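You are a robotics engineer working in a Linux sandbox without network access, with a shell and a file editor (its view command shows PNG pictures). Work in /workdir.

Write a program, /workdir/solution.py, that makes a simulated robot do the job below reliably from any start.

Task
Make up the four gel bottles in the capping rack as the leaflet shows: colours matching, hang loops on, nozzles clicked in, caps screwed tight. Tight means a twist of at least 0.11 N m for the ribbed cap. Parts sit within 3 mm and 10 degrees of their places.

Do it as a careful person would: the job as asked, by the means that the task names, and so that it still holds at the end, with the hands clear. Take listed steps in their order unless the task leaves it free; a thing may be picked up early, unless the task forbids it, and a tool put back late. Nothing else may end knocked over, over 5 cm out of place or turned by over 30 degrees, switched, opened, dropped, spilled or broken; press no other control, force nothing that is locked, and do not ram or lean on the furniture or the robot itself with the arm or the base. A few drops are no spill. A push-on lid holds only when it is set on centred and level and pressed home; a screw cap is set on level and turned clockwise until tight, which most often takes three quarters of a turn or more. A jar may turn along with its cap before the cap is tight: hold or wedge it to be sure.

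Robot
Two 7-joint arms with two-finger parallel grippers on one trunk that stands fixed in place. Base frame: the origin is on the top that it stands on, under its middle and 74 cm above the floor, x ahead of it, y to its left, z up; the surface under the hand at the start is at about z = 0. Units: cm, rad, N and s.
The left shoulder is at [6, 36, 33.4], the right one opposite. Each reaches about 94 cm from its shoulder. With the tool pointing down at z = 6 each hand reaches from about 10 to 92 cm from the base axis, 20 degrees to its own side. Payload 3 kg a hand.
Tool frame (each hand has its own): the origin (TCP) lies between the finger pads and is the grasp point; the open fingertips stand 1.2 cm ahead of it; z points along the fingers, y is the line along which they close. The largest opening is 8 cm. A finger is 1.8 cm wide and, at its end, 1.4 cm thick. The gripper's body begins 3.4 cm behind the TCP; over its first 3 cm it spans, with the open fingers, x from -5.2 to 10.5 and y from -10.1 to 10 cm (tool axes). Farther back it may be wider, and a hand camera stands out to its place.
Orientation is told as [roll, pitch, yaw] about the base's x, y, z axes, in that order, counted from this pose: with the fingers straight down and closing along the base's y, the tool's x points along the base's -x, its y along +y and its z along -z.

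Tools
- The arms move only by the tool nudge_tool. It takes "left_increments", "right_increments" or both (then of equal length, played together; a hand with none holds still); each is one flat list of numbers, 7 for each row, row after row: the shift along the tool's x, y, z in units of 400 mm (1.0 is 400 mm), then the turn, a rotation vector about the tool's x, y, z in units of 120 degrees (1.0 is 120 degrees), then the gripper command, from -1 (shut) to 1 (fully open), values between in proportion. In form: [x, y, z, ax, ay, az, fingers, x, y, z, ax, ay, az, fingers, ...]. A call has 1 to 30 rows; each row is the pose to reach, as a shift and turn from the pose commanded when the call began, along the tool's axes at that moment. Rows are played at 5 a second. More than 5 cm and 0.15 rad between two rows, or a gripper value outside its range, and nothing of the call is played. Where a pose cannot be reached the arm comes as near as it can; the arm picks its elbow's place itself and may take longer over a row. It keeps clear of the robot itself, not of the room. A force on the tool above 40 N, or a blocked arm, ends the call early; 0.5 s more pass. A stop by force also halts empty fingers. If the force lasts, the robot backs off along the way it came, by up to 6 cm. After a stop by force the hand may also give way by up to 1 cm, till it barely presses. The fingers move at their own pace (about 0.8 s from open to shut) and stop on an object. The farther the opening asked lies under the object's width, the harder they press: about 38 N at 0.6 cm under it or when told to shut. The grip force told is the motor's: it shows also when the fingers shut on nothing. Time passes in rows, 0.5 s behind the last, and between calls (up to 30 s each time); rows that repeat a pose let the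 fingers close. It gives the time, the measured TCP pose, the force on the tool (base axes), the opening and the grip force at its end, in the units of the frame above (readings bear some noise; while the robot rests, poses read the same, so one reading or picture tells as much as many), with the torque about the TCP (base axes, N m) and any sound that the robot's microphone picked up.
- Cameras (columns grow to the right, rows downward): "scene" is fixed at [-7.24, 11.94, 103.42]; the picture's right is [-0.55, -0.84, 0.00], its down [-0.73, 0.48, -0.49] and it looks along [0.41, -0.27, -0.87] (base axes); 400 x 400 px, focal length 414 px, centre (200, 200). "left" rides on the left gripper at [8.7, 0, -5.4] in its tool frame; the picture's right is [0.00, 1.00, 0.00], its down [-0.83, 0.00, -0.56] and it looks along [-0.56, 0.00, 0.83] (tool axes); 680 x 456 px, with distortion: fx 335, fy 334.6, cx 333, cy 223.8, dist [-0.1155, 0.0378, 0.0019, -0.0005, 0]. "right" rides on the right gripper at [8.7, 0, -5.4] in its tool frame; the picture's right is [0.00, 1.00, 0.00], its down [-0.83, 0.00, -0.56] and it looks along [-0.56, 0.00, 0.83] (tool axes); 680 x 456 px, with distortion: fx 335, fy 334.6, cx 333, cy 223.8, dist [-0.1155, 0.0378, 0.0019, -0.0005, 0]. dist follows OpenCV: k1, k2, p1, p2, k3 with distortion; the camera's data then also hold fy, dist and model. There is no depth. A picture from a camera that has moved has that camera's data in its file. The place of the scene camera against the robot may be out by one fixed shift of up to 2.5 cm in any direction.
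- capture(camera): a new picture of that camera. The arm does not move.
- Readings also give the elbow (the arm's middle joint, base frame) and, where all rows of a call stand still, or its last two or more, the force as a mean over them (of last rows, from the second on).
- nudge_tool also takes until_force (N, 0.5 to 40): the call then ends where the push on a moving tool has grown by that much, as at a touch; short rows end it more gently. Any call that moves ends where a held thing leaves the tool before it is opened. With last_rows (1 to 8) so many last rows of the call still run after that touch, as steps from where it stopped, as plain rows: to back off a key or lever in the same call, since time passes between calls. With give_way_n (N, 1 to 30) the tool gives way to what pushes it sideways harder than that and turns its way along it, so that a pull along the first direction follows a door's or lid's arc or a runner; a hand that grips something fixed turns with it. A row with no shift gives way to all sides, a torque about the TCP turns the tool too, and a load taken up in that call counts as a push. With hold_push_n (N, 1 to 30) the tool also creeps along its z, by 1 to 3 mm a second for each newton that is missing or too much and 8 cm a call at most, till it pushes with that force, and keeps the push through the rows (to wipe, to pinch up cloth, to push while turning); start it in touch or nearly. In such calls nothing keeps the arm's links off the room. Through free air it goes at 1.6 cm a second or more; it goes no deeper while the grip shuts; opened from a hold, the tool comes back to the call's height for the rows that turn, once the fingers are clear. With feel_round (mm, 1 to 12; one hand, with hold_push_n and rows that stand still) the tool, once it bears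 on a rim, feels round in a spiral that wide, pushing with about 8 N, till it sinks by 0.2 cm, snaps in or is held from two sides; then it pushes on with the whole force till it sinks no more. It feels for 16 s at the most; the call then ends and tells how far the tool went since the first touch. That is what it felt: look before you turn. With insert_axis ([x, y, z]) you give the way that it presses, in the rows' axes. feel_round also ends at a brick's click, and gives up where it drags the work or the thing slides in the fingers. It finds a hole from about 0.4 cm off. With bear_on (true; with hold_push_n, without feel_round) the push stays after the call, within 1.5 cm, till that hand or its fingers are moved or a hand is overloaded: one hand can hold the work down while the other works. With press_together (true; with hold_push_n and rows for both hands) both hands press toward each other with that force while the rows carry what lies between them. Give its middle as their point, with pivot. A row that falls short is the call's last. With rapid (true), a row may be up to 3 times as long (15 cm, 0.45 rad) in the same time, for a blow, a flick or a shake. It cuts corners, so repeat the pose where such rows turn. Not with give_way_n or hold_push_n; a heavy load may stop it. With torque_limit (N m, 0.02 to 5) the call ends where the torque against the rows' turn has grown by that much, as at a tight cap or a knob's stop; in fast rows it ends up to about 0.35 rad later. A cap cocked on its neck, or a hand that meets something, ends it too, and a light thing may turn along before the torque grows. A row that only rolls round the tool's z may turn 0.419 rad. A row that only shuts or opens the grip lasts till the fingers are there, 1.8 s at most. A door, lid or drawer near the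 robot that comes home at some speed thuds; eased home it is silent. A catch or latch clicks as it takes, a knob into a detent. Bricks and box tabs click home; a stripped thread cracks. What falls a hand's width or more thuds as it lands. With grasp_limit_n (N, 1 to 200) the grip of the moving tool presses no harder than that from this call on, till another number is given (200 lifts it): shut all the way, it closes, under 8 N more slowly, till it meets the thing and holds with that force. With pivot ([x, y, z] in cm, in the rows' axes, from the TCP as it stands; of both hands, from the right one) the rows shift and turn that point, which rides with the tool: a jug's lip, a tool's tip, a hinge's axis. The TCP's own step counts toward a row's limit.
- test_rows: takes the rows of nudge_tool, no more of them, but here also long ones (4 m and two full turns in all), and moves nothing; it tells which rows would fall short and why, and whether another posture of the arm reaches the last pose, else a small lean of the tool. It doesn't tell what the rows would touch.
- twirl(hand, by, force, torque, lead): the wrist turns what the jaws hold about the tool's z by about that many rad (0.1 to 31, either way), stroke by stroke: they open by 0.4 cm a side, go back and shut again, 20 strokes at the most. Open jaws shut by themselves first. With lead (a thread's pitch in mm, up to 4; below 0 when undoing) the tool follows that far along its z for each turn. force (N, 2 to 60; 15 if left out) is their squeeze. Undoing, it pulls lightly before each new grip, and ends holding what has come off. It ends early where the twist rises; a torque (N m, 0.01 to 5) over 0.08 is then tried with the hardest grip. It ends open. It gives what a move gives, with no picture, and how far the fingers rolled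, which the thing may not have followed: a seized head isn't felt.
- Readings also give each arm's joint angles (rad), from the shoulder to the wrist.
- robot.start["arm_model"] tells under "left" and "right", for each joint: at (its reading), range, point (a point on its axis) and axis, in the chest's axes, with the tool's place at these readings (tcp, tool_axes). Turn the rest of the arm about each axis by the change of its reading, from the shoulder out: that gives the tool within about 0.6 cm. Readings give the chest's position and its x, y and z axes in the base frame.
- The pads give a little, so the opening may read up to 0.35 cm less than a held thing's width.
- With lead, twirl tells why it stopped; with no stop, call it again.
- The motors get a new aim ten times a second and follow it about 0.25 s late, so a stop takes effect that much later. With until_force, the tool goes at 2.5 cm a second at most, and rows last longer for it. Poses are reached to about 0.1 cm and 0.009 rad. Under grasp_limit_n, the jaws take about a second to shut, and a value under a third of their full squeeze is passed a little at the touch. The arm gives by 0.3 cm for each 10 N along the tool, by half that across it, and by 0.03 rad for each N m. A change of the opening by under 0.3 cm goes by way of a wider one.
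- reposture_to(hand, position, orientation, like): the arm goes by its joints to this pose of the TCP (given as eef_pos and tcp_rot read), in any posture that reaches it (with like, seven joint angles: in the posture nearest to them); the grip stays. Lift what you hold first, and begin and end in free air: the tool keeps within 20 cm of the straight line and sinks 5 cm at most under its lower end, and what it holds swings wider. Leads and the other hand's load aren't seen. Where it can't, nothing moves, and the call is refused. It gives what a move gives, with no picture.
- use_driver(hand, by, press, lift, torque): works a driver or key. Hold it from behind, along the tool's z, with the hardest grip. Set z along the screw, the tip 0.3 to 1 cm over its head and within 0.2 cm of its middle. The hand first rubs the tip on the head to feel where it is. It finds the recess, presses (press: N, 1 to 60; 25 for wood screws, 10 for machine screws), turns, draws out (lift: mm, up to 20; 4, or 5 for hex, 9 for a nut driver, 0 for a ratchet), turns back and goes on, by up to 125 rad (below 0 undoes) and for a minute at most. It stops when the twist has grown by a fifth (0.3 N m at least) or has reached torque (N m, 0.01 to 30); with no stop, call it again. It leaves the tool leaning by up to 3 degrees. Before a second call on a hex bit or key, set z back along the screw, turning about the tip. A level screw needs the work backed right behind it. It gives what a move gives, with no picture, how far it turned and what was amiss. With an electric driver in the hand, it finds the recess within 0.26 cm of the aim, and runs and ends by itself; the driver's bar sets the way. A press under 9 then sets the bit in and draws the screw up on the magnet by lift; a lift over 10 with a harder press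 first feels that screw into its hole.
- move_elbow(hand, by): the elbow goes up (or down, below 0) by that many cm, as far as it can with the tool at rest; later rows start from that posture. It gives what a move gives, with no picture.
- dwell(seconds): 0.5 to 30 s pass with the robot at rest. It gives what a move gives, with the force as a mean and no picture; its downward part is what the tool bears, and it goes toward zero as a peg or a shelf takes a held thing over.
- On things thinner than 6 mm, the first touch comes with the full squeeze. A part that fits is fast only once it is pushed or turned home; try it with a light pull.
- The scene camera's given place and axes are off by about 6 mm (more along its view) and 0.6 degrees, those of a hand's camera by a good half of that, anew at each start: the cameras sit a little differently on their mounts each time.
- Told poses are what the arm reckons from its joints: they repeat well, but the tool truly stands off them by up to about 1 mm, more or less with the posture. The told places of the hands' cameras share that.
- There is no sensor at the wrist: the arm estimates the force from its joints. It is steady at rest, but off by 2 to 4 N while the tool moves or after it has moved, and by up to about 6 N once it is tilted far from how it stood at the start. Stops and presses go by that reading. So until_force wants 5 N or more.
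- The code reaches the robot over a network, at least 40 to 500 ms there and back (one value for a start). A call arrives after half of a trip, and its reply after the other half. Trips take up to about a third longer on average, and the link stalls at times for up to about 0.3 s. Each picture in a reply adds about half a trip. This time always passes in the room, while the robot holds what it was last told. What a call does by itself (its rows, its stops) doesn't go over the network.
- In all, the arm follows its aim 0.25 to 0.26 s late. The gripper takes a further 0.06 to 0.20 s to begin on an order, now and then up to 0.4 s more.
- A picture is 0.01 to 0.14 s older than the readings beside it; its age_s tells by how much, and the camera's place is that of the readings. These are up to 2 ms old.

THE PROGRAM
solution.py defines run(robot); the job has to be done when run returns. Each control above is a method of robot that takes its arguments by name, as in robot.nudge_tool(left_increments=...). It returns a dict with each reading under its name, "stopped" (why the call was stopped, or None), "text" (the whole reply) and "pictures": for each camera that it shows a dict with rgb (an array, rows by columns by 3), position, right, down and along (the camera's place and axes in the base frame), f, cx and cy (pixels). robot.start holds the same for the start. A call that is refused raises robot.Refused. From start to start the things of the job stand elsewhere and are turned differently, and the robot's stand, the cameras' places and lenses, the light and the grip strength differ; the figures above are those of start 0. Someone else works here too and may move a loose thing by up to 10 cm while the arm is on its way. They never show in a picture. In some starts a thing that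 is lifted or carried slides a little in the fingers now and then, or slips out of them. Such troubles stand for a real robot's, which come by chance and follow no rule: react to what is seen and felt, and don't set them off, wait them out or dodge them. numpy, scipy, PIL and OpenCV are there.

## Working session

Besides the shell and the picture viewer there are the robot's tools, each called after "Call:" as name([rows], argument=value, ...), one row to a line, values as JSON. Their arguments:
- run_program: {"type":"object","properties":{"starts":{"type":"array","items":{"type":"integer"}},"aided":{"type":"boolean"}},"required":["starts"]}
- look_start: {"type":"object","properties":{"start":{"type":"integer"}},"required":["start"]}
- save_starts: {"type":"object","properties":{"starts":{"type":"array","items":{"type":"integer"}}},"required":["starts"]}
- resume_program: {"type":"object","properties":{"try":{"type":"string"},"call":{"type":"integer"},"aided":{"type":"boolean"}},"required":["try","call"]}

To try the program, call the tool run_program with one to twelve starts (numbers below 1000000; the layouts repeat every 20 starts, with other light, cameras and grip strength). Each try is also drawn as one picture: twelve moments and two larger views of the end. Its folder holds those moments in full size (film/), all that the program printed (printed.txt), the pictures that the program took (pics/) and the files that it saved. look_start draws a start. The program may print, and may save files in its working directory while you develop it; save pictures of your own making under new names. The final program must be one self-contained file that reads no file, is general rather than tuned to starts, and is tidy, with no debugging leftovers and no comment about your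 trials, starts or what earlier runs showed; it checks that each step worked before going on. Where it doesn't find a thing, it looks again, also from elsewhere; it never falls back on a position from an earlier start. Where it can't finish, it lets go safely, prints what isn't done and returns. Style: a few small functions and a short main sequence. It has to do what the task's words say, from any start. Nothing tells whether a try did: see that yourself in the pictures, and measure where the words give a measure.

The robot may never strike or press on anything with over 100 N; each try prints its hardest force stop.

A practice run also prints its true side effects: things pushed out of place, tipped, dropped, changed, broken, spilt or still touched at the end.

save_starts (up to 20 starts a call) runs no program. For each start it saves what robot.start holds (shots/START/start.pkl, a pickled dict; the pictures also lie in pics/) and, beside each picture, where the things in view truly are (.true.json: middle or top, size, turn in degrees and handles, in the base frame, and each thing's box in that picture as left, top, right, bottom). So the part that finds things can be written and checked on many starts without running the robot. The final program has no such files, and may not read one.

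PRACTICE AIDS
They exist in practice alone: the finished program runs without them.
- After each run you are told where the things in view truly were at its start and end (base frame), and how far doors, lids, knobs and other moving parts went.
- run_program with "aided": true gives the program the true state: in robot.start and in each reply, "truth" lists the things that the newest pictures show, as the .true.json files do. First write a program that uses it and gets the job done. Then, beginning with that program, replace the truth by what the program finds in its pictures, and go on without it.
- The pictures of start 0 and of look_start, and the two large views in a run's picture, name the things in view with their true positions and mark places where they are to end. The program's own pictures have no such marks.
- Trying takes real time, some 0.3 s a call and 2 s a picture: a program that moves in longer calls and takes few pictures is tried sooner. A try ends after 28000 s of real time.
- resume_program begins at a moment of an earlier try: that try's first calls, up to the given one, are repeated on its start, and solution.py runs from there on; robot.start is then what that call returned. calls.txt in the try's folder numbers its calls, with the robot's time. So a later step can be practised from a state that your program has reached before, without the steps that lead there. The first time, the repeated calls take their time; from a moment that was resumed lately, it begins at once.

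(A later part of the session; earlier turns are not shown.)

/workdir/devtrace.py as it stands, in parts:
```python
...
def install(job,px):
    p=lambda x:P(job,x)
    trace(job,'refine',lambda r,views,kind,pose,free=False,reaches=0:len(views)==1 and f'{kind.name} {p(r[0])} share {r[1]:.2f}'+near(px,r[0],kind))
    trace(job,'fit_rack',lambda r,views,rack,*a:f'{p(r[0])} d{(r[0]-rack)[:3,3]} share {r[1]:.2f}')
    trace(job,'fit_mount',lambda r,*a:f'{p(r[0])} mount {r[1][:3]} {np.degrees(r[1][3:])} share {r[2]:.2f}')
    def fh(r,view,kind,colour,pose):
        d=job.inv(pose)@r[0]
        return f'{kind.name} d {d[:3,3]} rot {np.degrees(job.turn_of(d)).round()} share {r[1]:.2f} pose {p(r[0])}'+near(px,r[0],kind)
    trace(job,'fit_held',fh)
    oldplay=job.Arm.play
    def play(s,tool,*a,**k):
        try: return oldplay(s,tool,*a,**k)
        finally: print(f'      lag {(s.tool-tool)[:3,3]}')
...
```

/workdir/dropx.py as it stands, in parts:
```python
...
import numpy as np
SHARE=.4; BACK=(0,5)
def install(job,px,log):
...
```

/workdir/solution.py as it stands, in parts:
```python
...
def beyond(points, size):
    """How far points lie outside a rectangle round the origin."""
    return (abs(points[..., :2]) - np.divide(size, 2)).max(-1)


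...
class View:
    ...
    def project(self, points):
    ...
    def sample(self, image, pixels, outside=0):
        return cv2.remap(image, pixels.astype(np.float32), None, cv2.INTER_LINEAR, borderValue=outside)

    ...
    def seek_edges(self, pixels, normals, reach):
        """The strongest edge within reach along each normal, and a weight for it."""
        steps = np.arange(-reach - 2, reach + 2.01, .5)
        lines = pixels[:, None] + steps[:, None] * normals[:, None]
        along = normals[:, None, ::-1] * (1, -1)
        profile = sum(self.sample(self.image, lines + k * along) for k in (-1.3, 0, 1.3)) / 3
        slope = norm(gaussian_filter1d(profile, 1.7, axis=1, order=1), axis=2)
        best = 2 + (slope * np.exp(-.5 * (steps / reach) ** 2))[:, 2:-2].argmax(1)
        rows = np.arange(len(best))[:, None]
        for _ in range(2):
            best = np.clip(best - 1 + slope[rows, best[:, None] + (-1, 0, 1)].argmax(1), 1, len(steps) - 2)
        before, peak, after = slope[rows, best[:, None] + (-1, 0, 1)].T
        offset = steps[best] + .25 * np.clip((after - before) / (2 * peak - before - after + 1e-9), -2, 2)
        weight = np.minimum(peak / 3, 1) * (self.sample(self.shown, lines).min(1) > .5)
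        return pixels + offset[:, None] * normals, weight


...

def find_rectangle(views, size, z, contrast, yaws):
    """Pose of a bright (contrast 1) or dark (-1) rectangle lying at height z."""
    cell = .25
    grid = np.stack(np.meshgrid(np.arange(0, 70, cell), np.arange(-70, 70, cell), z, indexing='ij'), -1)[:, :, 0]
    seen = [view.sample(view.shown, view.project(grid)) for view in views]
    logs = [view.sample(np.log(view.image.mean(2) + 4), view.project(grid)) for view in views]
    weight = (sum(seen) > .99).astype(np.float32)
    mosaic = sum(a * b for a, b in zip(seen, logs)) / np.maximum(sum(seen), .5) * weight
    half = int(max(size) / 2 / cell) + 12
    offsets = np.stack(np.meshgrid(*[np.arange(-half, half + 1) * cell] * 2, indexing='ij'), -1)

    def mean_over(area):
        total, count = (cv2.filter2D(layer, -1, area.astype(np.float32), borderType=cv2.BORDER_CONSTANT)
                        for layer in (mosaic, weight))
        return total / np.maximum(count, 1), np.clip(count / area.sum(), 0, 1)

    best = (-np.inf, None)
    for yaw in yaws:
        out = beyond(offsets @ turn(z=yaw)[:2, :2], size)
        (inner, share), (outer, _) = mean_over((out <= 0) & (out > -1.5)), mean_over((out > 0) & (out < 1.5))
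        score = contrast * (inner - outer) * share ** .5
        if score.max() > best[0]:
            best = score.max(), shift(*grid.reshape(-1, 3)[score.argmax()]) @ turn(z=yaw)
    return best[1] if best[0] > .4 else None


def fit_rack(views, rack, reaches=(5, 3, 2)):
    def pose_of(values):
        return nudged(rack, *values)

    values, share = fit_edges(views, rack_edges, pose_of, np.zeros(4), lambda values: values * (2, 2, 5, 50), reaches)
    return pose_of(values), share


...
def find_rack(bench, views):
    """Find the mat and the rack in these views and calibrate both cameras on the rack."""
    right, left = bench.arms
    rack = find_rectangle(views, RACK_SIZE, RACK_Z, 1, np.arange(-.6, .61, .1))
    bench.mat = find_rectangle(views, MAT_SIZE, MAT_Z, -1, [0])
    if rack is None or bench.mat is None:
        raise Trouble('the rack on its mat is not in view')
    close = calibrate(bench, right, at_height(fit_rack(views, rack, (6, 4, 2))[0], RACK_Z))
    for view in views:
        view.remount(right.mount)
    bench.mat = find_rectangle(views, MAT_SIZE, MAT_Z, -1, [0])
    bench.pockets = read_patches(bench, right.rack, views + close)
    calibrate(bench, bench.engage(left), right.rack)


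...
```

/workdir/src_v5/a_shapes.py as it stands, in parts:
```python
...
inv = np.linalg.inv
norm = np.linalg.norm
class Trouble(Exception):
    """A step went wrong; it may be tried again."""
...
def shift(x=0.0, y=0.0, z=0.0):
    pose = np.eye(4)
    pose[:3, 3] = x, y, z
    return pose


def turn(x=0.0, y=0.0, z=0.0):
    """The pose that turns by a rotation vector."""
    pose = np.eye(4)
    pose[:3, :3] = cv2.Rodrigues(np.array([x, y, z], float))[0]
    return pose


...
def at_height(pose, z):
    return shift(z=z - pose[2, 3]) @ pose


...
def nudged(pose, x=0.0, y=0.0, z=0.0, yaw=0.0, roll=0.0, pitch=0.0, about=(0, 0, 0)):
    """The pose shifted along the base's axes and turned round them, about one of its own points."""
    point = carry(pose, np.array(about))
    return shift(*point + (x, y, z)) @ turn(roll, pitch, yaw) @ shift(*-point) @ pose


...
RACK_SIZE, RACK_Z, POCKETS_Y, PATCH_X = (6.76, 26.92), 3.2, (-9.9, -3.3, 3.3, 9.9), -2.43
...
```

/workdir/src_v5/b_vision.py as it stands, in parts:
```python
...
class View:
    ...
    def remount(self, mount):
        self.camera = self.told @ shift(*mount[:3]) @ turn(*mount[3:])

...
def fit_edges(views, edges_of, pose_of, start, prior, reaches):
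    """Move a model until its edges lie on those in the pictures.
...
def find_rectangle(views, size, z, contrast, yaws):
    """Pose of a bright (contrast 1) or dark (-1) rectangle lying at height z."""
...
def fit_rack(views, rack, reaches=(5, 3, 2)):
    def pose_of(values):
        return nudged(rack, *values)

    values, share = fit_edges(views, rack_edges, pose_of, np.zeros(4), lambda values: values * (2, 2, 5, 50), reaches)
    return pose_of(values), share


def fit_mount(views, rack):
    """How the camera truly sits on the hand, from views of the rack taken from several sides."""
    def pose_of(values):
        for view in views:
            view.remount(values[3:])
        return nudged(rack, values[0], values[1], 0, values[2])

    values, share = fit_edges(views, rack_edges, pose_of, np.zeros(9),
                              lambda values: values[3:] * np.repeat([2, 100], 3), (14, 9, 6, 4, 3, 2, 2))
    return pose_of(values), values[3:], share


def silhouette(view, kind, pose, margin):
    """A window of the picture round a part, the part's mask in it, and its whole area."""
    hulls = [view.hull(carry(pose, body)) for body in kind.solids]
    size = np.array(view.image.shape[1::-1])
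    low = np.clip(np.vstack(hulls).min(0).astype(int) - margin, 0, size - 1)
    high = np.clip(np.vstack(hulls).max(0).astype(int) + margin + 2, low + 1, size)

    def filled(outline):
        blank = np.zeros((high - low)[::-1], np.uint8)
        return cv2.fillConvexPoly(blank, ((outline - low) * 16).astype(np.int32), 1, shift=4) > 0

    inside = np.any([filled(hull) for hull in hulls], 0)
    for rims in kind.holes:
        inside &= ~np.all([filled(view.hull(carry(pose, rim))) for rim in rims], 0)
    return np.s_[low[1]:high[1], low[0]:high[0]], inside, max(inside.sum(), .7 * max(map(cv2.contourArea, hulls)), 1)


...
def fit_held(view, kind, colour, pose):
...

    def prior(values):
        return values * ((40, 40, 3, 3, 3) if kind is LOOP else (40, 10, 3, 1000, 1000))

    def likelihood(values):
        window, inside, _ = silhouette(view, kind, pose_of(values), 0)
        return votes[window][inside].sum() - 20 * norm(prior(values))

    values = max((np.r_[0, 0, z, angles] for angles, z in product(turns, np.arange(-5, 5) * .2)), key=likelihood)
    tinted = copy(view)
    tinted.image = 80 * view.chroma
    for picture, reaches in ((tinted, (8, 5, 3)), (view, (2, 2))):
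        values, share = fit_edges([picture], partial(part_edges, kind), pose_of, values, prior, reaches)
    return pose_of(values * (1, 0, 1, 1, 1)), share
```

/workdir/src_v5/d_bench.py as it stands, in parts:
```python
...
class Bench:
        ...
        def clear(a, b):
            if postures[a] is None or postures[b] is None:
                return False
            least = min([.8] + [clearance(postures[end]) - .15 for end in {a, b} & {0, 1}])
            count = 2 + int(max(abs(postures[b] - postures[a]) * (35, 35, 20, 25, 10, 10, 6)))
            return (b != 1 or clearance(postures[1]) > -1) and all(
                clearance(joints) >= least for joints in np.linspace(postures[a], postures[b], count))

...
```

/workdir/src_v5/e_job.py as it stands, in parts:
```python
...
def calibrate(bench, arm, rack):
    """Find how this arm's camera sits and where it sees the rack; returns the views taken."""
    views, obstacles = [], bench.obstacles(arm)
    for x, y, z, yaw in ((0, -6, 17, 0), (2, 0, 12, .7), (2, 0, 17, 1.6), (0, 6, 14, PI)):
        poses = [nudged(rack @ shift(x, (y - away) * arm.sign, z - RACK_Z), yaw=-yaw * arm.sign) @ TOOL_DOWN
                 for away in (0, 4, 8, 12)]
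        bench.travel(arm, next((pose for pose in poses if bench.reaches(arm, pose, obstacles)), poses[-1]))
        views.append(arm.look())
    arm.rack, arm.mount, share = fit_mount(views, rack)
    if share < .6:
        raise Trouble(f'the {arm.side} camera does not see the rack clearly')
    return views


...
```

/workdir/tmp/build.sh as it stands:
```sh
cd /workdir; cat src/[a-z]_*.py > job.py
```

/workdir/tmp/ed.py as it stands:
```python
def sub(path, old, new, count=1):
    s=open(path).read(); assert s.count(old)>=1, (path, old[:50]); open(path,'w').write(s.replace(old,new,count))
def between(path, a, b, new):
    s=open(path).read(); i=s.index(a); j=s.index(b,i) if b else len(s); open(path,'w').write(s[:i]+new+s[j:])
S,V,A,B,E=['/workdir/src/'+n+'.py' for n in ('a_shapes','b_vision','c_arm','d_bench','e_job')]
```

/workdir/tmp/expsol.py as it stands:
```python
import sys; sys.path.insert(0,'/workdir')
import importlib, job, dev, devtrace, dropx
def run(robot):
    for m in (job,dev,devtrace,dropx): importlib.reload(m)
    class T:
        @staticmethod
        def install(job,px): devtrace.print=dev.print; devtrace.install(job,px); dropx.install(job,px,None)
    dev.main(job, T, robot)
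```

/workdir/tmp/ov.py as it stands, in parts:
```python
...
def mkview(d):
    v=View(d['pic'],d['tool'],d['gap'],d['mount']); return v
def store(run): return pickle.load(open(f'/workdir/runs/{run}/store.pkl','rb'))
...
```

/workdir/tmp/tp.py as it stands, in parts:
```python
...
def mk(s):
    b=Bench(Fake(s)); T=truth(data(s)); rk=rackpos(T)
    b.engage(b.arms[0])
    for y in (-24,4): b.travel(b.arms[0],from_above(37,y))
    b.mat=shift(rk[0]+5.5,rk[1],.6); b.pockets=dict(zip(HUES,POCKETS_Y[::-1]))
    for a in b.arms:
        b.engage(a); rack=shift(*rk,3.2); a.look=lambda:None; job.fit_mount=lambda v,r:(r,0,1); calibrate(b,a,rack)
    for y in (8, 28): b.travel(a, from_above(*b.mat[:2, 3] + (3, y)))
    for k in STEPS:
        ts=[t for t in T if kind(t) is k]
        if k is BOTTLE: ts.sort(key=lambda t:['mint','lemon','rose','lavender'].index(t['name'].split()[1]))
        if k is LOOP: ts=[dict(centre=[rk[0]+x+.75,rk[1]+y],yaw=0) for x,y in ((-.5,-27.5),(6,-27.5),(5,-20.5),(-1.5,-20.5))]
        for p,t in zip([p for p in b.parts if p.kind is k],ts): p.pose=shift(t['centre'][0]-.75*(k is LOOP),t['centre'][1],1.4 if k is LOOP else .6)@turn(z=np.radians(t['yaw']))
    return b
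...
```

View /workdir/tmp/a.png

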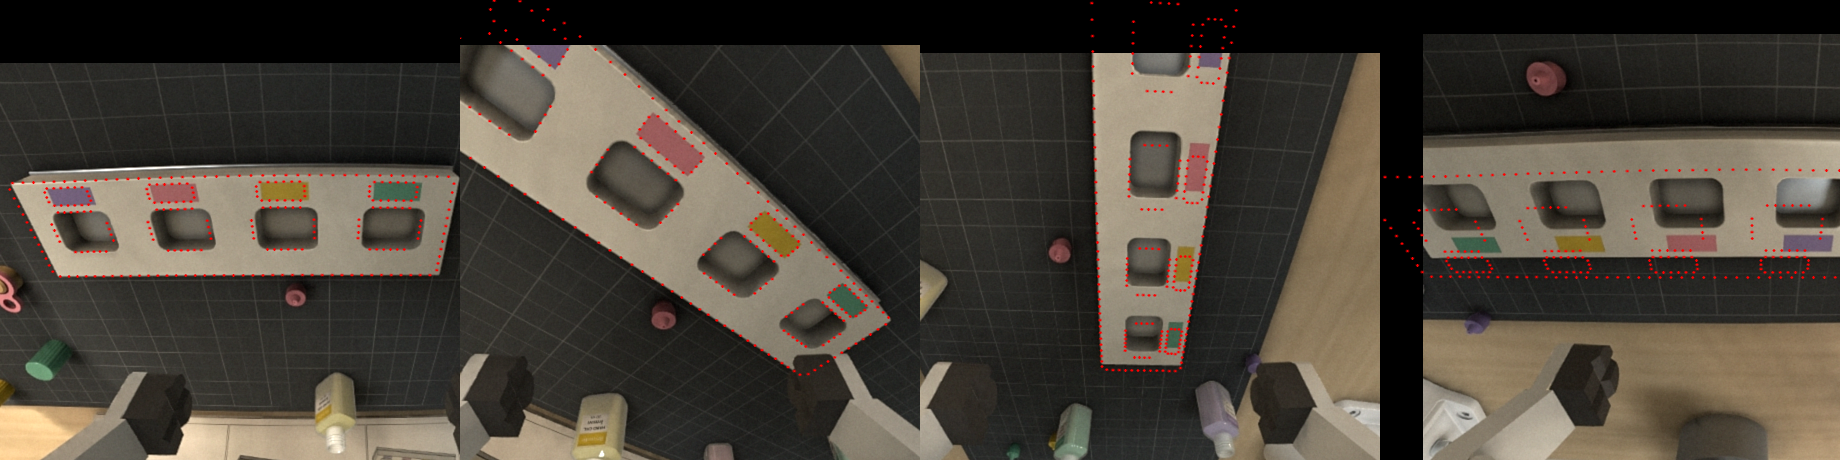

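```bash
cd /workdir/tmp; cat > ed3.py <<'EOF'
from ed import *
between(V,"def fit_mount(","def silhouette(",'''def fit_mount(views, rack):
    """The rack's pose and how the camera truly sits on the hand, from views taken from several sides, or None."""
    def pose_of(values):
        for view in views:
            view.remount(values[3:])
        return nudged(rack, values[0], values[1], 0, values[2])

    for guess in sorted(product(np.arange(-2, 3) * .55, repeat=2), key=norm):
        values, share = fit_edges(views, rack_edges, pose_of, np.r_[guess, np.zeros(7)],
                                  lambda values: values[3:] * np.repeat([2, 100], 3), (14, 9, 6, 4, 3, 2, 2))
        if share > .88:
            return pose_of(values), values[3:]
    return None


''')
sub(E,'''    arm.rack, arm.mount, share = fit_mount(views, rack)
    if share < .6:
        raise Trouble(f'the {arm.side} camera does not see the rack clearly')
''','''    if not (fit := fit_mount(views, rack)):
        raise Trouble(f'the {arm.side} camera does not see the rack clearly')
    arm.rack, arm.mount = fit
''')
EOF
python3 ed3.py; sh build.sh; cat > m2.py <<'E'
from ov import *
import glob,job,time
rng=np.random.default_rng(0); fe=job.fit_edges; L=[]
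def f(*a):
    r=fe(*a); L.append(r[1]); return r
job.fit_edges=f
for run in sorted(glob.glob('/workdir/runs/032*')):
    vs=[mkview(d) for a,n,d in store(run.split('/')[-1]) if a=='view'][:6]
    r=find_rectangle(vs[:2],RACK_SIZE,RACK_Z,1,[0]); r=at_height(fit_rack(vs[:2],r,(6,4,2))[0],RACK_Z)
    r0,m0=fit_mount(vs[2:],r); true=[v.camera.copy() for v in vs[2:]]
    for v in vs[:2]: v.remount(m0)
    true=[v.camera.copy() for v in vs]; out=[]
    for k in range(3):
        e=np.r_[rng.normal(0,.45,3),rng.normal(0,.007,3)]
        for v,c in zip(vs,true): v.told=c@inv(shift(*e[:3])@turn(*e[3:])); v.remount(np.zeros(6))
        r=find_rectangle(vs[:2],RACK_SIZE,RACK_Z,1,[0]); r=at_height(fit_rack(vs[:2],r,(6,4,2))[0],RACK_Z)
        L.clear(); t=time.time(); fit=fit_mount(vs[2:],r)
        out.append(f'{norm((r-r0)[:2,3]):.1f} n{len(L)} bad{max(L[:-1],default=0):.2f} '+(f'{L[-1]:.2f} err {norm((fit[0]-r0)[:2,3]):.2f}/{norm(fit[1][:3]-e[:3]):.2f}' if fit else 'NONE'))
    print(run[-2:],' | '.join(out))
E
python3 m2.py
```

```text
40 0.2 n1 bad0.00 0.96 err 0.00/0.00 | 0.8 n5 bad0.58 0.96 err 0.00/0.00 | 1.3 n2 bad0.73 0.96 err 0.00/0.00
41 0.2 n1 bad0.00 0.97 err 0.00/0.00 | 0.4 n1 bad0.00 0.97 err 0.00/0.00 | 0.5 n1 bad0.00 0.97 err 0.00/0.00
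43 0.9 n1 bad0.00 0.95 err 0.00/0.01 | 1.1 n5 bad0.79 0.95 err 0.00/0.00 | 1.2 n13 bad0.74 0.95 err 0.00/0.01
45 0.6 n1 bad0.00 0.97 err 0.00/0.00 | 0.5 n1 bad0.00 0.97 err 0.00/0.00 | 1.6 n13 bad0.76 0.97 err 0.00/0.00
46 0.3 n1 bad0.00 0.98 err 0.00/0.01 | 1.0 n25 bad0.81 NONE | 0.7 n1 bad0.00 0.98 err 0.00/0.00
47 0.8 n5 bad0.77 0.97 err 0.00/0.00 | 0.3 n1 bad0.00 0.97 err 0.00/0.00 | 0.3 n1 bad0.00 0.97 err 0.00/0.01
50 0.9 n1 bad0.00 0.95 err 0.00/0.00 | 0.9 n1 bad0.00 0.95 err 0.00/0.00 | 0.7 n5 bad0.77 0.95 err 0.00/0.00
52 1.0 n1 bad0.00 0.97 err 0.00/0.00 | 0.8 n1 bad0.00 0.97 err 0.00/0.00 | 1.0 n8 bad0.78 0.97 err 0.00/0.00
54 0.1 n1 bad0.00 0.98 err 0.00/0.00 | 0.2 n1 bad0.00 0.98 err 0.00/0.00 | 0.7 n1 bad0.00 0.98 err 0.00/0.00
55 0.3 n1 bad0.00 0.93 err 0.00/0.00 | 1.1 n5 bad0.69 0.93 err 0.00/0.00 | 0.4 n1 bad0.00 0.93 err 0.00/0.00
56 0.4 n1 bad0.00 0.98 err 0.00/0.00 | 1.1 n8 bad0.83 0.98 err 0.00/0.00 | 0.5 n1 bad0.00 0.98 err 0.00/0.00
57 0.8 n1 bad0.00 0.98 err 0.00/0.00 | 0.5 n1 bad0.00 0.98 err 0.00/0.00 | 0.9 n13 bad0.78 0.98 err 0.00/0.00
```

```bash
cd /workdir/tmp; cat > ed4.py <<'EOF'
from ed import *
between(V,"    for guess in sorted(product(np.arange(-2, 3) * .55","def silhouette(",'''    def prior(values):
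        return values[3:] * np.repeat([2, 100], 3)

    for guess in sorted(product(np.arange(-2, 3) * .55, repeat=2), key=norm):
        values = np.r_[guess, np.zeros(7)]
        for count in range(1, len(views) + 1):
            values, share = fit_edges(views[:count], rack_edges, pose_of, values, prior, (14, 9, 6, 4, 3, 2, 2))
        if share > .87:
            return pose_of(values), values[3:]
    return None


''')
EOF
python3 ed4.py; sh build.sh; sed -i 's/r=fe(\*a); L.append(r\[1\]); return r/r=fe(*a); len(a[0])==4 and L.append(r[1]); return r/' m2.py; time python3 m2.py
```

```text
40 0.2 n1 bad0.00 0.96 err 0.00/0.00 | 0.8 n1 bad0.00 0.96 err 0.00/0.00 | 1.3 n1 bad0.00 0.96 err 0.00/0.00
41 0.2 n1 bad0.00 0.97 err 0.00/0.00 | 0.4 n1 bad0.00 0.97 err 0.00/0.00 | 0.5 n1 bad0.00 0.97 err 0.00/0.00
43 0.9 n1 bad0.00 0.95 err 0.00/0.01 | 1.1 n1 bad0.00 0.95 err 0.00/0.00 | 1.2 n1 bad0.00 0.95 err 0.00/0.01
45 0.6 n1 bad0.00 0.97 err 0.00/0.00 | 0.5 n1 bad0.00 0.97 err 0.00/0.00 | 1.6 n1 bad0.00 0.97 err 0.00/0.00
46 0.3 n1 bad0.00 0.98 err 0.00/0.01 | 1.0 n1 bad0.00 0.98 err 0.00/0.00 | 0.7 n1 bad0.00 0.98 err 0.00/0.00
47 0.8 n1 bad0.00 0.97 err 0.00/0.00 | 0.3 n1 bad0.00 0.97 err 0.00/0.00 | 0.3 n1 bad0.00 0.97 err 0.00/0.01
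50 0.9 n1 bad0.00 0.95 err 0.00/0.00 | 0.9 n1 bad0.00 0.95 err 0.00/0.00 | 0.7 n1 bad0.00 0.95 err 0.00/0.00
52 1.0 n1 bad0.00 0.97 err 0.00/0.00 | 0.8 n1 bad0.00 0.97 err 0.00/0.00 | 1.0 n1 bad0.00 0.97 err 0.00/0.00
54 0.1 n1 bad0.00 0.98 err 0.00/0.00 | 0.2 n1 bad0.00 0.98 err 0.00/0.00 | 0.7 n1 bad0.00 0.98 err 0.00/0.00
55 0.3 n1 bad0.00 0.93 err 0.00/0.00 | 1.1 n1 bad0.00 0.93 err 0.00/0.00 | 0.4 n1 bad0.00 0.93 err 0.00/0.00
56 0.4 n1 bad0.00 0.98 err 0.00/0.00 | 1.1 n1 bad0.00 0.98 err 0.00/0.00 | 0.5 n1 bad0.00 0.98 err 0.00/0.00
57 0.8 n1 bad0.00 0.98 err 0.00/0.00 | 0.5 n1 bad0.00 0.98 err 0.00/0.01 | 0.9 n1 bad0.00 0.98 err 0.00/0.00
real	0m34.832s
user	0m32.297s
sys	0m2.785s
```

```bash
cd /workdir/tmp; cat > ed5.py <<'EOF'
from ed import *
sub(V,"sorted(product(np.arange(-2, 3) * .55, repeat=2), key=norm):","product((0, .6, -.6), repeat=2):")
between(V,"def find_rectangle(","def fit_rack(",'''def find_rectangle(views, size, z, contrast, yaws):
    """Pose of a bright (contrast 1) or dark (-1) rectangle lying at height z."""
    cell = .25
    grid = np.stack(np.meshgrid(np.arange(0, 70, cell), np.arange(-70, 70, cell), z, indexing='ij'), -1)[:, :, 0]
    seen = [view.sample(view.shown, view.project(grid)) for view in views]
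    logs = [view.sample(np.log(view.image.mean(2) + 4), view.project(grid)) for view in views]
    weight = (sum(seen) > .99).astype(np.float32)
    mosaic = sum(a * b for a, b in zip(seen, logs)) / np.maximum(sum(seen), .5) * weight
    half = int(max(size) / 2 / cell) + 12
    offsets = np.stack(np.meshgrid(*[np.arange(-half, half + 1) * cell] * 2, indexing='ij'), -1)

    def mean_over(area):
        total, count = (cv2.filter2D(layer, -1, area.astype(np.float32), borderType=cv2.BORDER_CONSTANT)
                        for layer in (mosaic, weight))
        return total / np.maximum(count, 1), np.clip(count / area.sum(), 0, 1)

    def match(yaw):
        out = beyond(offsets @ turn(z=yaw)[:2, :2], size)
        (inner, share), (outer, _) = mean_over((out <= 0) & (out > -1.5)), mean_over((out > 0) & (out < 1.5))
        score = contrast * (inner - outer) * share ** .5
        return score.max(), shift(*grid.reshape(-1, 3)[score.argmax()]) @ turn(z=yaw)

    value, pose = best(map(match, yaws))
    if value < .3:
        raise Trouble('the rack on its mat is not in view')
    return pose


''')
sub(E,'''    if rack is None or bench.mat is None:
        raise Trouble('the rack on its mat is not in view')
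''','')
sub(V,'''        best = 2 + (slope * np.exp(-.5 * (steps / reach) ** 2))[:, 2:-2].argmax(1)
        rows = np.arange(len(best))[:, None]
        for _ in range(2):
            best = np.clip(best - 1 + slope[rows, best[:, None] + (-1, 0, 1)].argmax(1), 1, len(steps) - 2)
        before, peak, after = slope[rows, best[:, None] + (-1, 0, 1)].T
        offset = steps[best] +''','''        at = 2 + (slope * np.exp(-.5 * (steps / reach) ** 2))[:, 2:-2].argmax(1)
        rows = np.arange(len(at))[:, None]
        for _ in range(2):
            at = np.clip(at - 1 + slope[rows, at[:, None] + (-1, 0, 1)].argmax(1), 1, len(steps) - 2)
        before, peak, after = slope[rows, at[:, None] + (-1, 0, 1)].T
        offset = steps[at] +''')
EOF
python3 ed5.py; sh build.sh; cd ..; sed -i "s/ share {r\[2\]:.2f}')/')/; s/trace(job,'fit_mount',lambda r,\*a:f/trace(job,'fit_mount',lambda r,*a:r and f/" devtrace.py; grep -n fit_mount devtrace.py; sed -i 's/job.fit_mount=lambda v,r:(r,0,1)/job.fit_mount=lambda v,r:(r,0)/' tmp/tp.py; sed -i 's/SHARE=.4; BACK=(0,5)/SHARE=.35; BACK=(2,16)/' dropx.py; cp tmp/expsol.py solution.py; cat solution.py | tail -5
```

```text
6:    trace(job,'fit_mount',lambda r,*a:r and f'{p(r[0])} mount {r[1][:3]} {np.degrees(r[1][3:])}')
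    for m in (job,dev,devtrace,dropx): importlib.reload(m)
    class T:
        @staticmethod
        def install(job,px): devtrace.print=dev.print; devtrace.install(job,px); dropx.install(job,px,None)
    dev.main(job, T, robot)
```

Call:
run_program(starts=[63,65,71,74,78,68], aided=true)

```text
start 63: the program ran to its end; ended at 2955 s after 1288 calls; force stops 0; side effects: none; picture: runs/035_start63/film.png
truly, at the start (base frame, cm): open mint bottle middle [37.1, 28.3, 4.0], turned -122.0 degrees; hang loop middle [30.7, -24.1, 1.6], turned 0.0 degrees; open lemon bottle middle [48.3, 9.9, 4.0], turned 141.0 degrees; hang loop middle [37.2, -24.1, 1.6], turned 0.0 degrees; open rose bottle middle [48.4, 23.6, 4.0], turned -142.0 degrees; hang loop middle [36.2, -17.1, 1.6], turned 0.0 degrees; open lavender bottle middle [22.5, 24.0, 4.0], turned -48.0 degrees; hang loop middle [29.7, -17.1, 1.6], turned 0.0 degrees; dropper nozzle middle [45.4, 35.8, 1.6], turned 50.0 degrees; ribbed cap middle [43.6, -16.5, 2.1], turned -46.0 degrees; dropper nozzle middle [39.8, 32.9, 1.6], turned 154.0 degrees; ribbed cap middle [49.4, -25.9, 2.1], turned -80.0 degrees; dropper nozzle middle [36.6, 6.8, 1.6], turned -7.0 degrees; ribbed cap middle [32.8, -33.7, 2.1], turned 69.0 degrees; dropper nozzle middle [19.6, 18.6, 1.6], turned 20.0 degrees; ribbed cap middle [20.7, -20.8, 2.1], turned -144.0 degrees
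truly, at the end (base frame, cm): open mint bottle middle [30.4, 13.3, 4.8], turned -90.0 degrees; hang loop middle [31.1, 13.4, 6.8], turned 1.0 degrees; open lemon bottle middle [30.4, 6.7, 4.8], turned 92.0 degrees; hang loop middle [44.7, -2.6, 0.8], turned -13.0 degrees; open rose bottle middle [30.4, 0.1, 4.8], turned -88.0 degrees; hang loop middle [32.0, -3.5, 3.4], turned -2.0 degrees; open lavender bottle middle [30.4, -6.5, 4.8], turned 86.0 degrees; hang loop middle [31.2, -6.4, 6.8], turned 5.0 degrees; dropper nozzle middle [45.4, 35.8, 1.6], turned 50.0 degrees; ribbed cap middle [43.6, -16.5, 2.1], turned -46.0 degrees; dropper nozzle middle [39.8, 32.9, 1.6], turned 154.0 degrees; ribbed cap middle [49.4, -25.9, 2.1], turned -80.0 degrees; dropper nozzle middle [36.6, 6.8, 1.6], turned -7.0 degrees; ribbed cap middle [32.8, -33.7, 2.1], turned 69.0 degrees; dropper nozzle middle [19.6, 18.6, 1.6], turned 20.0 degrees; ribbed cap middle [20.7, -20.8, 2.1], turned -144.0 degrees
!pink bottle: stopped in row 5 (left hand): the held thing left the tool; t
DROP #64 yellow bottle 12 -> ([11.9, 2.1, 4.0], 0)
DROP #126 purple bottle 4 -> ([-0.9, 3.7, 6.6], 0)
DROP #221 pink hang loop 5 -> ([1.6, -3.6, 3.4], 180)
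!green hang loop: stopped (left hand): the held thing left the tool; the co
DROP #297 yellow hang loop 7 -> ([1.9, -3.3, 3.4], 0)
!yellow hang loop: the fingers did not close on the yellow hang loop
Giving up: not every hang loop is in its place
Not done: yellow hang loop, pink hang loop, green nozzle, yellow nozzle, pink nozzle,

start 65: the program ran to its end; ended at 1570 s after 636 calls; force stops 0; side effects: none; picture: runs/035_start65/film.png
truly, at the start (base frame, cm): open mint bottle middle [46.8, 0.4, 4.0], turned -75.0 degrees; hang loop middle [30.7, -34.1, 1.6], turned 0.0 degrees; open lemon bottle middle [19.1, 15.1, 4.0], turned -121.0 degrees; hang loop middle [37.2, -34.1, 1.6], turned 0.0 degrees; open rose bottle middle [40.2, 0.2, 4.0], turned -134.0 degrees; hang loop middle [36.2, -27.1, 1.6], turned 0.0 degrees; open lavender bottle middle [32.3, 25.5, 4.0], turned 140.0 degrees; hang loop middle [29.7, -27.1, 1.6], turned 0.0 degrees; dropper nozzle middle [21.5, 6.7, 1.6], turned 120.0 degrees; ribbed cap middle [23.2, -1.3, 2.1], turned -9.0 degrees; dropper nozzle middle [48.8, -26.1, 1.6], turned -148.0 degrees; ribbed cap middle [36.9, 10.8, 2.1], turned 40.0 degrees; dropper nozzle middle [22.6, 22.5, 1.6], turned -176.0 degrees; ribbed cap middle [46.5, -15.2, 2.1], turned 131.0 degrees; dropper nozzle middle [31.7, 30.3, 1.6], turned 36.0 degrees; ribbed cap middle [49.7, 12.9, 2.1], turned -68.0 degrees
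truly, at the end (base frame, cm): open mint bottle middle [30.4, 3.3, 4.8], turned -92.0 degrees; hang loop middle [31.1, 3.3, 6.8], turned -1.0 degrees; open lemon bottle middle [30.4, -3.3, 4.8], turned 85.0 degrees; hang loop middle [31.2, -3.3, 6.8], turned -4.0 degrees; open rose bottle middle [30.4, -9.9, 4.8], turned 85.0 degrees; hang loop middle [31.1, -9.8, 6.8], turned 3.0 degrees; open lavender bottle middle [30.4, -16.5, 4.8], turned 87.0 degrees; hang loop middle [31.1, -16.5, 6.8], turned 2.0 degrees; ribbed cap middle [30.4, 3.3, 8.4], turned -36.0 degrees; ribbed cap middle [30.4, -3.3, 8.4], turned 1.0 degrees; ribbed cap middle [30.4, -9.9, 8.4], turned -60.0 degrees; ribbed cap middle [30.4, -16.5, 8.4], turned 116.0 degrees
DROP #43 pink bottle 10 -> ([6.7, 7.1, 4.0], 0)
DROP #104 yellow bottle 7 -> ([-8.5, 5.8, 1.9], 90)
DROP #333 green nozzle 5 -> ([-4.9, 1.8, 1.6], 0)
DROP #478 purple cap 15 -> ([8.2, 12.5, 2.1], 0)
!yellow cap: stopped (right hand): the held thing left the tool; the comman
Not done: nothing

start 71: the program ran to its end; ended at 2191 s after 1030 calls; force stops 0; side effects: none; picture: runs/035_start71/film.png
truly, at the start (base frame, cm): open mint bottle middle [15.0, 24.4, 4.0], turned -24.0 degrees; hang loop middle [25.7, -29.1, 1.6], turned 0.0 degrees; open lemon bottle middle [35.3, 21.1, 4.0], turned -172.0 degrees; hang loop middle [32.2, -29.1, 1.6], turned 0.0 degrees; open rose bottle middle [17.4, 12.4, 4.0], turned -4.0 degrees; hang loop middle [31.2, -22.1, 1.6], turned 0.0 degrees; open lavender bottle middle [41.7, 26.0, 4.0], turned -10.0 degrees; hang loop middle [24.7, -22.1, 1.6], turned 0.0 degrees; dropper nozzle middle [32.3, 2.8, 1.6], turned 50.0 degrees; ribbed cap middle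 [46.3, -8.5, 2.1], turned 103.0 degrees; dropper nozzle middle [22.3, 29.6, 1.6], turned 56.0 degrees; ribbed cap middle [34.6, -34.1, 2.1], turned -27.0 degrees; dropper nozzle middle [27.3, 23.0, 1.6], turned 166.0 degrees; ribbed cap middle [19.3, -28.9, 2.1], turned 170.0 degrees; dropper nozzle middle [15.4, -3.9, 1.6], turned -155.0 degrees; ribbed cap middle [42.0, -24.5, 2.1], turned -51.0 degrees
truly, at the end (base frame, cm): open mint bottle middle [25.4, 8.3, 4.8], turned 85.0 degrees; hang loop middle [26.2, 8.3, 6.8], turned -5.0 degrees; open lemon bottle middle [25.4, 1.7, 4.8], turned 87.0 degrees; hang loop middle [26.1, 1.7, 6.8], turned -2.0 degrees; open rose bottle middle [25.4, -4.9, 4.8], turned -94.0 degrees; hang loop middle [26.1, -4.9, 6.8], turned -2.0 degrees; open lavender bottle middle [25.4, -11.5, 4.8], turned -95.0 degrees; hang loop middle [26.2, -11.5, 6.8], turned 0.0 degrees; ribbed cap middle [25.4, 8.3, 8.4], turned -131.0 degrees; ribbed cap middle [25.4, 1.7, 8.4], turned 134.0 degrees; dropper nozzle middle [25.4, -4.9, 8.6], turned -19.0 degrees; ribbed cap middle [25.4, -4.9, 8.4], turned 92.0 degrees; ribbed cap middle [25.4, -11.5, 8.4], turned 124.0 degrees
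DROP #44 yellow bottle 8 -> ([8.4, 7.3, 1.9], 90)
DROP #73 purple bottle 4 -> ([1.9, 4.2, 6.6], 0)
!purple bottle: stopped in row 5 (left hand): the held thing left the tool;
DROP #172 pink bottle 5 -> ([-2.2, 4.9, 6.6], 0)
!yellow hang loop: the yellow hang loop has tipped in the fingers
DROP #413 purple hang loop 4 -> ([-0.0, -7.7, 0.8], 180)
DROP #439 green hang loop 15 -> ([4.4, -16.0, 2.3], 126)
!green hang loop: the green hang loop is not in its place
!purple hang loop: stopped in row 5 (left hand): the held thing left the to
!green hang loop: the green hang loop does not look as expected
DROP #724 yellow nozzle 13 -> ([-1.4, 12.9, 1.6], 0)
!purple cap: stopped in row 5 (left hand): the held thing left the tool; th
DROP #838 purple cap 6 -> ([5.1, -3.9, 2.1], 0)
DROP #921 pink cap 11 -> ([-4.0, -15.6, 2.1], 180)
Not done: nothing

start 74: the program ran to its end; ended at 3427 s after 1365 calls; force stops 0; side effects: none; picture: runs/035_start74/film.png
truly, at the start (base frame, cm): open mint bottle middle [48.0, 5.4, 4.0], turned -44.0 degrees; hang loop middle [30.7, -24.1, 1.6], turned 0.0 degrees; open lemon bottle middle [50.6, 24.8, 4.0], turned 32.0 degrees; hang loop middle [37.2, -24.1, 1.6], turned 0.0 degrees; open rose bottle middle [29.2, 38.7, 4.0], turned -92.0 degrees; hang loop middle [36.2, -17.1, 1.6], turned 0.0 degrees; hang loop middle [29.7, -17.1, 1.6], turned 0.0 degrees; ribbed cap middle [50.6, -4.3, 2.1], turned 133.0 degrees; dropper nozzle middle [45.5, -10.5, 1.6], turned -9.0 degrees; ribbed cap middle [40.3, -28.6, 2.1], turned -154.0 degrees; dropper nozzle middle [47.1, -14.2, 1.6], turned -30.0 degrees; ribbed cap middle [33.5, -30.2, 2.1], turned -57.0 degrees; dropper nozzle middle [48.5, 12.5, 1.6], turned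 86.0 degrees; ribbed cap middle [47.9, 18.8, 2.1], turned -63.0 degrees; bottling leaflet middle [64.7, 0.0, 13.3], turned -89.0 degrees; black work mat middle [35.9, 3.4, 1.0], turned -90.0 degrees
truly, at the end (base frame, cm): open mint bottle middle [30.3, 13.4, 4.8], turned -90.0 degrees; hang loop middle [35.7, 10.4, 2.1], turned -168.0 degrees; open lemon bottle middle [30.4, 6.7, 4.8], turned 87.0 degrees; hang loop middle [31.1, 6.7, 6.8], turned 2.0 degrees; open rose bottle middle [30.4, 0.1, 4.8], turned -91.0 degrees; hang loop middle [31.1, 0.1, 6.8], turned 2.0 degrees; open lavender bottle middle [30.4, -6.5, 4.8], turned -91.0 degrees; hang loop middle [31.2, -6.5, 6.8], turned 1.0 degrees; dropper nozzle middle [19.2, 12.4, 1.6], turned -76.0 degrees; ribbed cap middle [50.6, -4.3, 2.1], turned 133.0 degrees; dropper nozzle middle [45.5, -10.5, 1.6], turned -9.0 degrees; ribbed cap middle [40.3, -28.6, 2.1], turned -154.0 degrees; dropper nozzle middle [47.1, -14.2, 1.6], turned -30.0 degrees; ribbed cap middle [33.5, -30.2, 2.1], turned -57.0 degrees; dropper nozzle middle [48.5, 12.5, 1.6], turned 87.0 degrees; ribbed cap middle [47.9, 18.8, 2.1], turned -63.0 degrees
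DROP #59 purple bottle 14 -> ([-7.6, 11.3, 4.0], 0)
DROP #136 pink hang loop 12 -> ([4.0, -11.8, 0.8], 0)
DROP #163 green hang loop 6 -> ([5.3, -2.7, 2.1], 85)
!green hang loop: the green hang loop is not in its place
DROP #453 yellow hang loop 9 -> ([5.1, -11.8, 0.8], 180)
DROP #614 purple hang loop 11 -> ([-0.7, -10.5, 1.6], 0)
Giving up: no part of this step can be reached
Not done: green hang loop, green nozzle, yellow nozzle, pink nozzle, purple nozzle, g

start 78: the program ran to its end; ended at 1175 s after 565 calls; force stops 0; side effects: none; picture: runs/035_start78/film.png
truly, at the start (base frame, cm): open mint bottle middle [43.5, 20.1, 4.0], turned -103.0 degrees; hang loop middle [25.7, -24.1, 1.6], turned 0.0 degrees; open lemon bottle middle [36.1, 30.9, 4.0], turned -109.0 degrees; hang loop middle [32.2, -24.1, 1.6], turned 0.0 degrees; open rose bottle middle [43.7, 4.1, 4.0], turned 117.0 degrees; hang loop middle [31.2, -17.1, 1.6], turned 0.0 degrees; open lavender bottle middle [29.8, 36.5, 4.0], turned -94.0 degrees; hang loop middle [24.7, -17.1, 1.6], turned 0.0 degrees; dropper nozzle middle [24.5, -13.2, 1.6], turned 154.0 degrees; ribbed cap middle [36.6, 7.9, 2.1], turned 75.0 degrees; dropper nozzle middle [25.7, 24.1, 1.6], turned 127.0 degrees; ribbed cap middle [18.0, -0.6, 2.1], turned 153.0 degrees; dropper nozzle middle [43.9, 11.3, 1.6], turned 61.0 degrees; ribbed cap middle [43.8, -21.3, 2.1], turned 17.0 degrees; dropper nozzle middle [35.5, 24.1, 1.6], turned 38.0 degrees; ribbed cap middle [44.4, -2.3, 2.1], turned -13.0 degrees
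truly, at the end (base frame, cm): open mint bottle middle [25.4, 13.3, 4.8], turned -92.0 degrees; hang loop middle [26.1, 6.7, 7.2], turned -2.0 degrees; open lemon bottle middle [25.4, 6.7, 4.8], turned -88.0 degrees; hang loop middle [26.1, 6.8, 6.8], turned 3.0 degrees; open rose bottle middle [25.4, 0.1, 4.8], turned 90.0 degrees; hang loop middle [26.2, 0.1, 6.8], turned 3.0 degrees; open lavender bottle middle [25.4, -6.5, 4.8], turned -90.0 degrees; hang loop middle [26.2, -6.5, 6.8], turned 0.0 degrees; dropper nozzle middle [24.5, -13.2, 1.6], turned 154.0 degrees; ribbed cap middle [36.6, 7.9, 2.1], turned 75.0 degrees; dropper nozzle middle [25.7, 24.1, 1.6], turned 127.0 degrees; ribbed cap middle [18.9, 2.3, 2.1], turned 151.0 degrees; dropper nozzle middle [43.9, 11.3, 1.6], turned 61.0 degrees; ribbed cap middle [43.8, -21.3, 2.1], turned 17.0 degrees; dropper nozzle middle [35.5, 24.1, 1.6], turned 38.0 degrees; ribbed cap middle [44.4, -2.3, 2.1], turned -13.0 degrees
DROP #117 pink hang loop 5 -> ([2.0, -3.9, 3.4], 0)
DROP #169 green hang loop 7 ->
!green hang loop: the green hang loop is not in its place
DROP #265 purple hang loop 5 -> ([0.2, -5.5, 1.5], 134)
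Giving up: no part of this step can be reached
Not done: green hang loop, green nozzle, yellow nozzle, pink nozzle, purple nozzle, g

start 68: the program ran to its end; ended at 1005 s after 475 calls; force stops 0; side effects: none; picture: runs/035_start68/film.png
truly, at the start (base frame, cm): open mint bottle middle [47.8, -5.5, 4.0], turned -71.0 degrees; hang loop middle [30.7, -34.1, 1.6], turned 0.0 degrees; open lemon bottle middle [50.3, 4.2, 4.0], turned 143.0 degrees; hang loop middle [37.2, -34.1, 1.6], turned 0.0 degrees; open rose bottle middle [23.9, 15.0, 4.0], turned -27.0 degrees; hang loop middle [36.2, -27.1, 1.6], turned 0.0 degrees; open lavender bottle middle [19.0, -0.4, 4.0], turned 45.0 degrees; hang loop middle [29.7, -27.1, 1.6], turned 0.0 degrees; dropper nozzle middle [34.2, 27.0, 1.6], turned -26.0 degrees; ribbed cap middle [38.3, -7.1, 2.1], turned -23.0 degrees; dropper nozzle middle [25.6, 22.6, 1.6], turned -120.0 degrees; ribbed cap middle [24.8, -29.1, 2.1], turned -147.0 degrees; dropper nozzle middle [31.8, 22.9, 1.6], turned -5.0 degrees; ribbed cap middle [30.7, -43.4, 2.1], turned -162.0 degrees; dropper nozzle middle [23.0, -11.2, 1.6], turned 33.0 degrees; ribbed cap middle [49.3, -27.3, 2.1], turned -108.0 degrees
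truly, at the end (base frame, cm): open mint bottle middle [42.1, -6.5, 4.0], turned 2.0 degrees; hang loop middle [30.7, -34.1, 1.6], turned 0.0 degrees; open lemon bottle middle [30.4, -3.3, 4.8], turned -91.0 degrees; hang loop middle [37.2, -34.1, 1.6], turned 0.0 degrees; open rose bottle middle [30.4, -9.9, 4.8], turned -90.0 degrees; hang loop middle [36.2, -27.1, 1.6], turned 0.0 degrees; open lavender bottle middle [38.8, -12.5, 1.9], turned -92.0 degrees; hang loop middle [29.7, -27.1, 1.6], turned 0.0 degrees; dropper nozzle middle [34.2, 27.0, 1.6], turned -26.0 degrees; ribbed cap middle [38.3, -7.1, 2.1], turned -23.0 degrees; dropper nozzle middle [25.6, 22.6, 1.6], turned -120.0 degrees; ribbed cap middle [24.8, -29.1, 2.1], turned -147.0 degrees; dropper nozzle middle [31.8, 22.9, 1.6], turned -5.0 degrees; ribbed cap middle [30.7, -43.4, 2.1], turned -162.0 degrees; dropper nozzle middle [23.0, -11.2, 1.6], turned 33.0 degrees; ribbed cap middle [49.3, -27.3, 2.1], turned -108.0 degrees
DROP #43 yellow bottle 11 -> ([10.2, 3.8, 4.0], 0)
DROP #88 pink bottle 10 -> ([-2.6, 9.8, 6.6], 0)
!pink bottle: stopped (left hand): the held thing left the tool; the comman
DROP #300 purple bottle 5 -> ([8.6, 3.9, 1.9], 90)
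!purple bottle: the fingers did not get down to the purple bottle
!purple bottle: the fingers did not get down to the purple bottle
!purple bottle: the fingers did not get down to the purple bottle
!purple bottle: the fingers did not get down to the purple bottle
!purple bottle: the fingers did not get down to the purple bottle
!purple bottle: the fingers did not get down to the purple bottle
!purple bottle: the fingers did not get down to the purple bottle
!purple bottle: the fingers did not get down to the purple bottle
!purple bottle: the fingers did not get down to the purple bottle
Giving up: not every bottle is in its place
Not done: purple bottle, green hang loop, yellow hang loop, pink hang loop, purple ha
```

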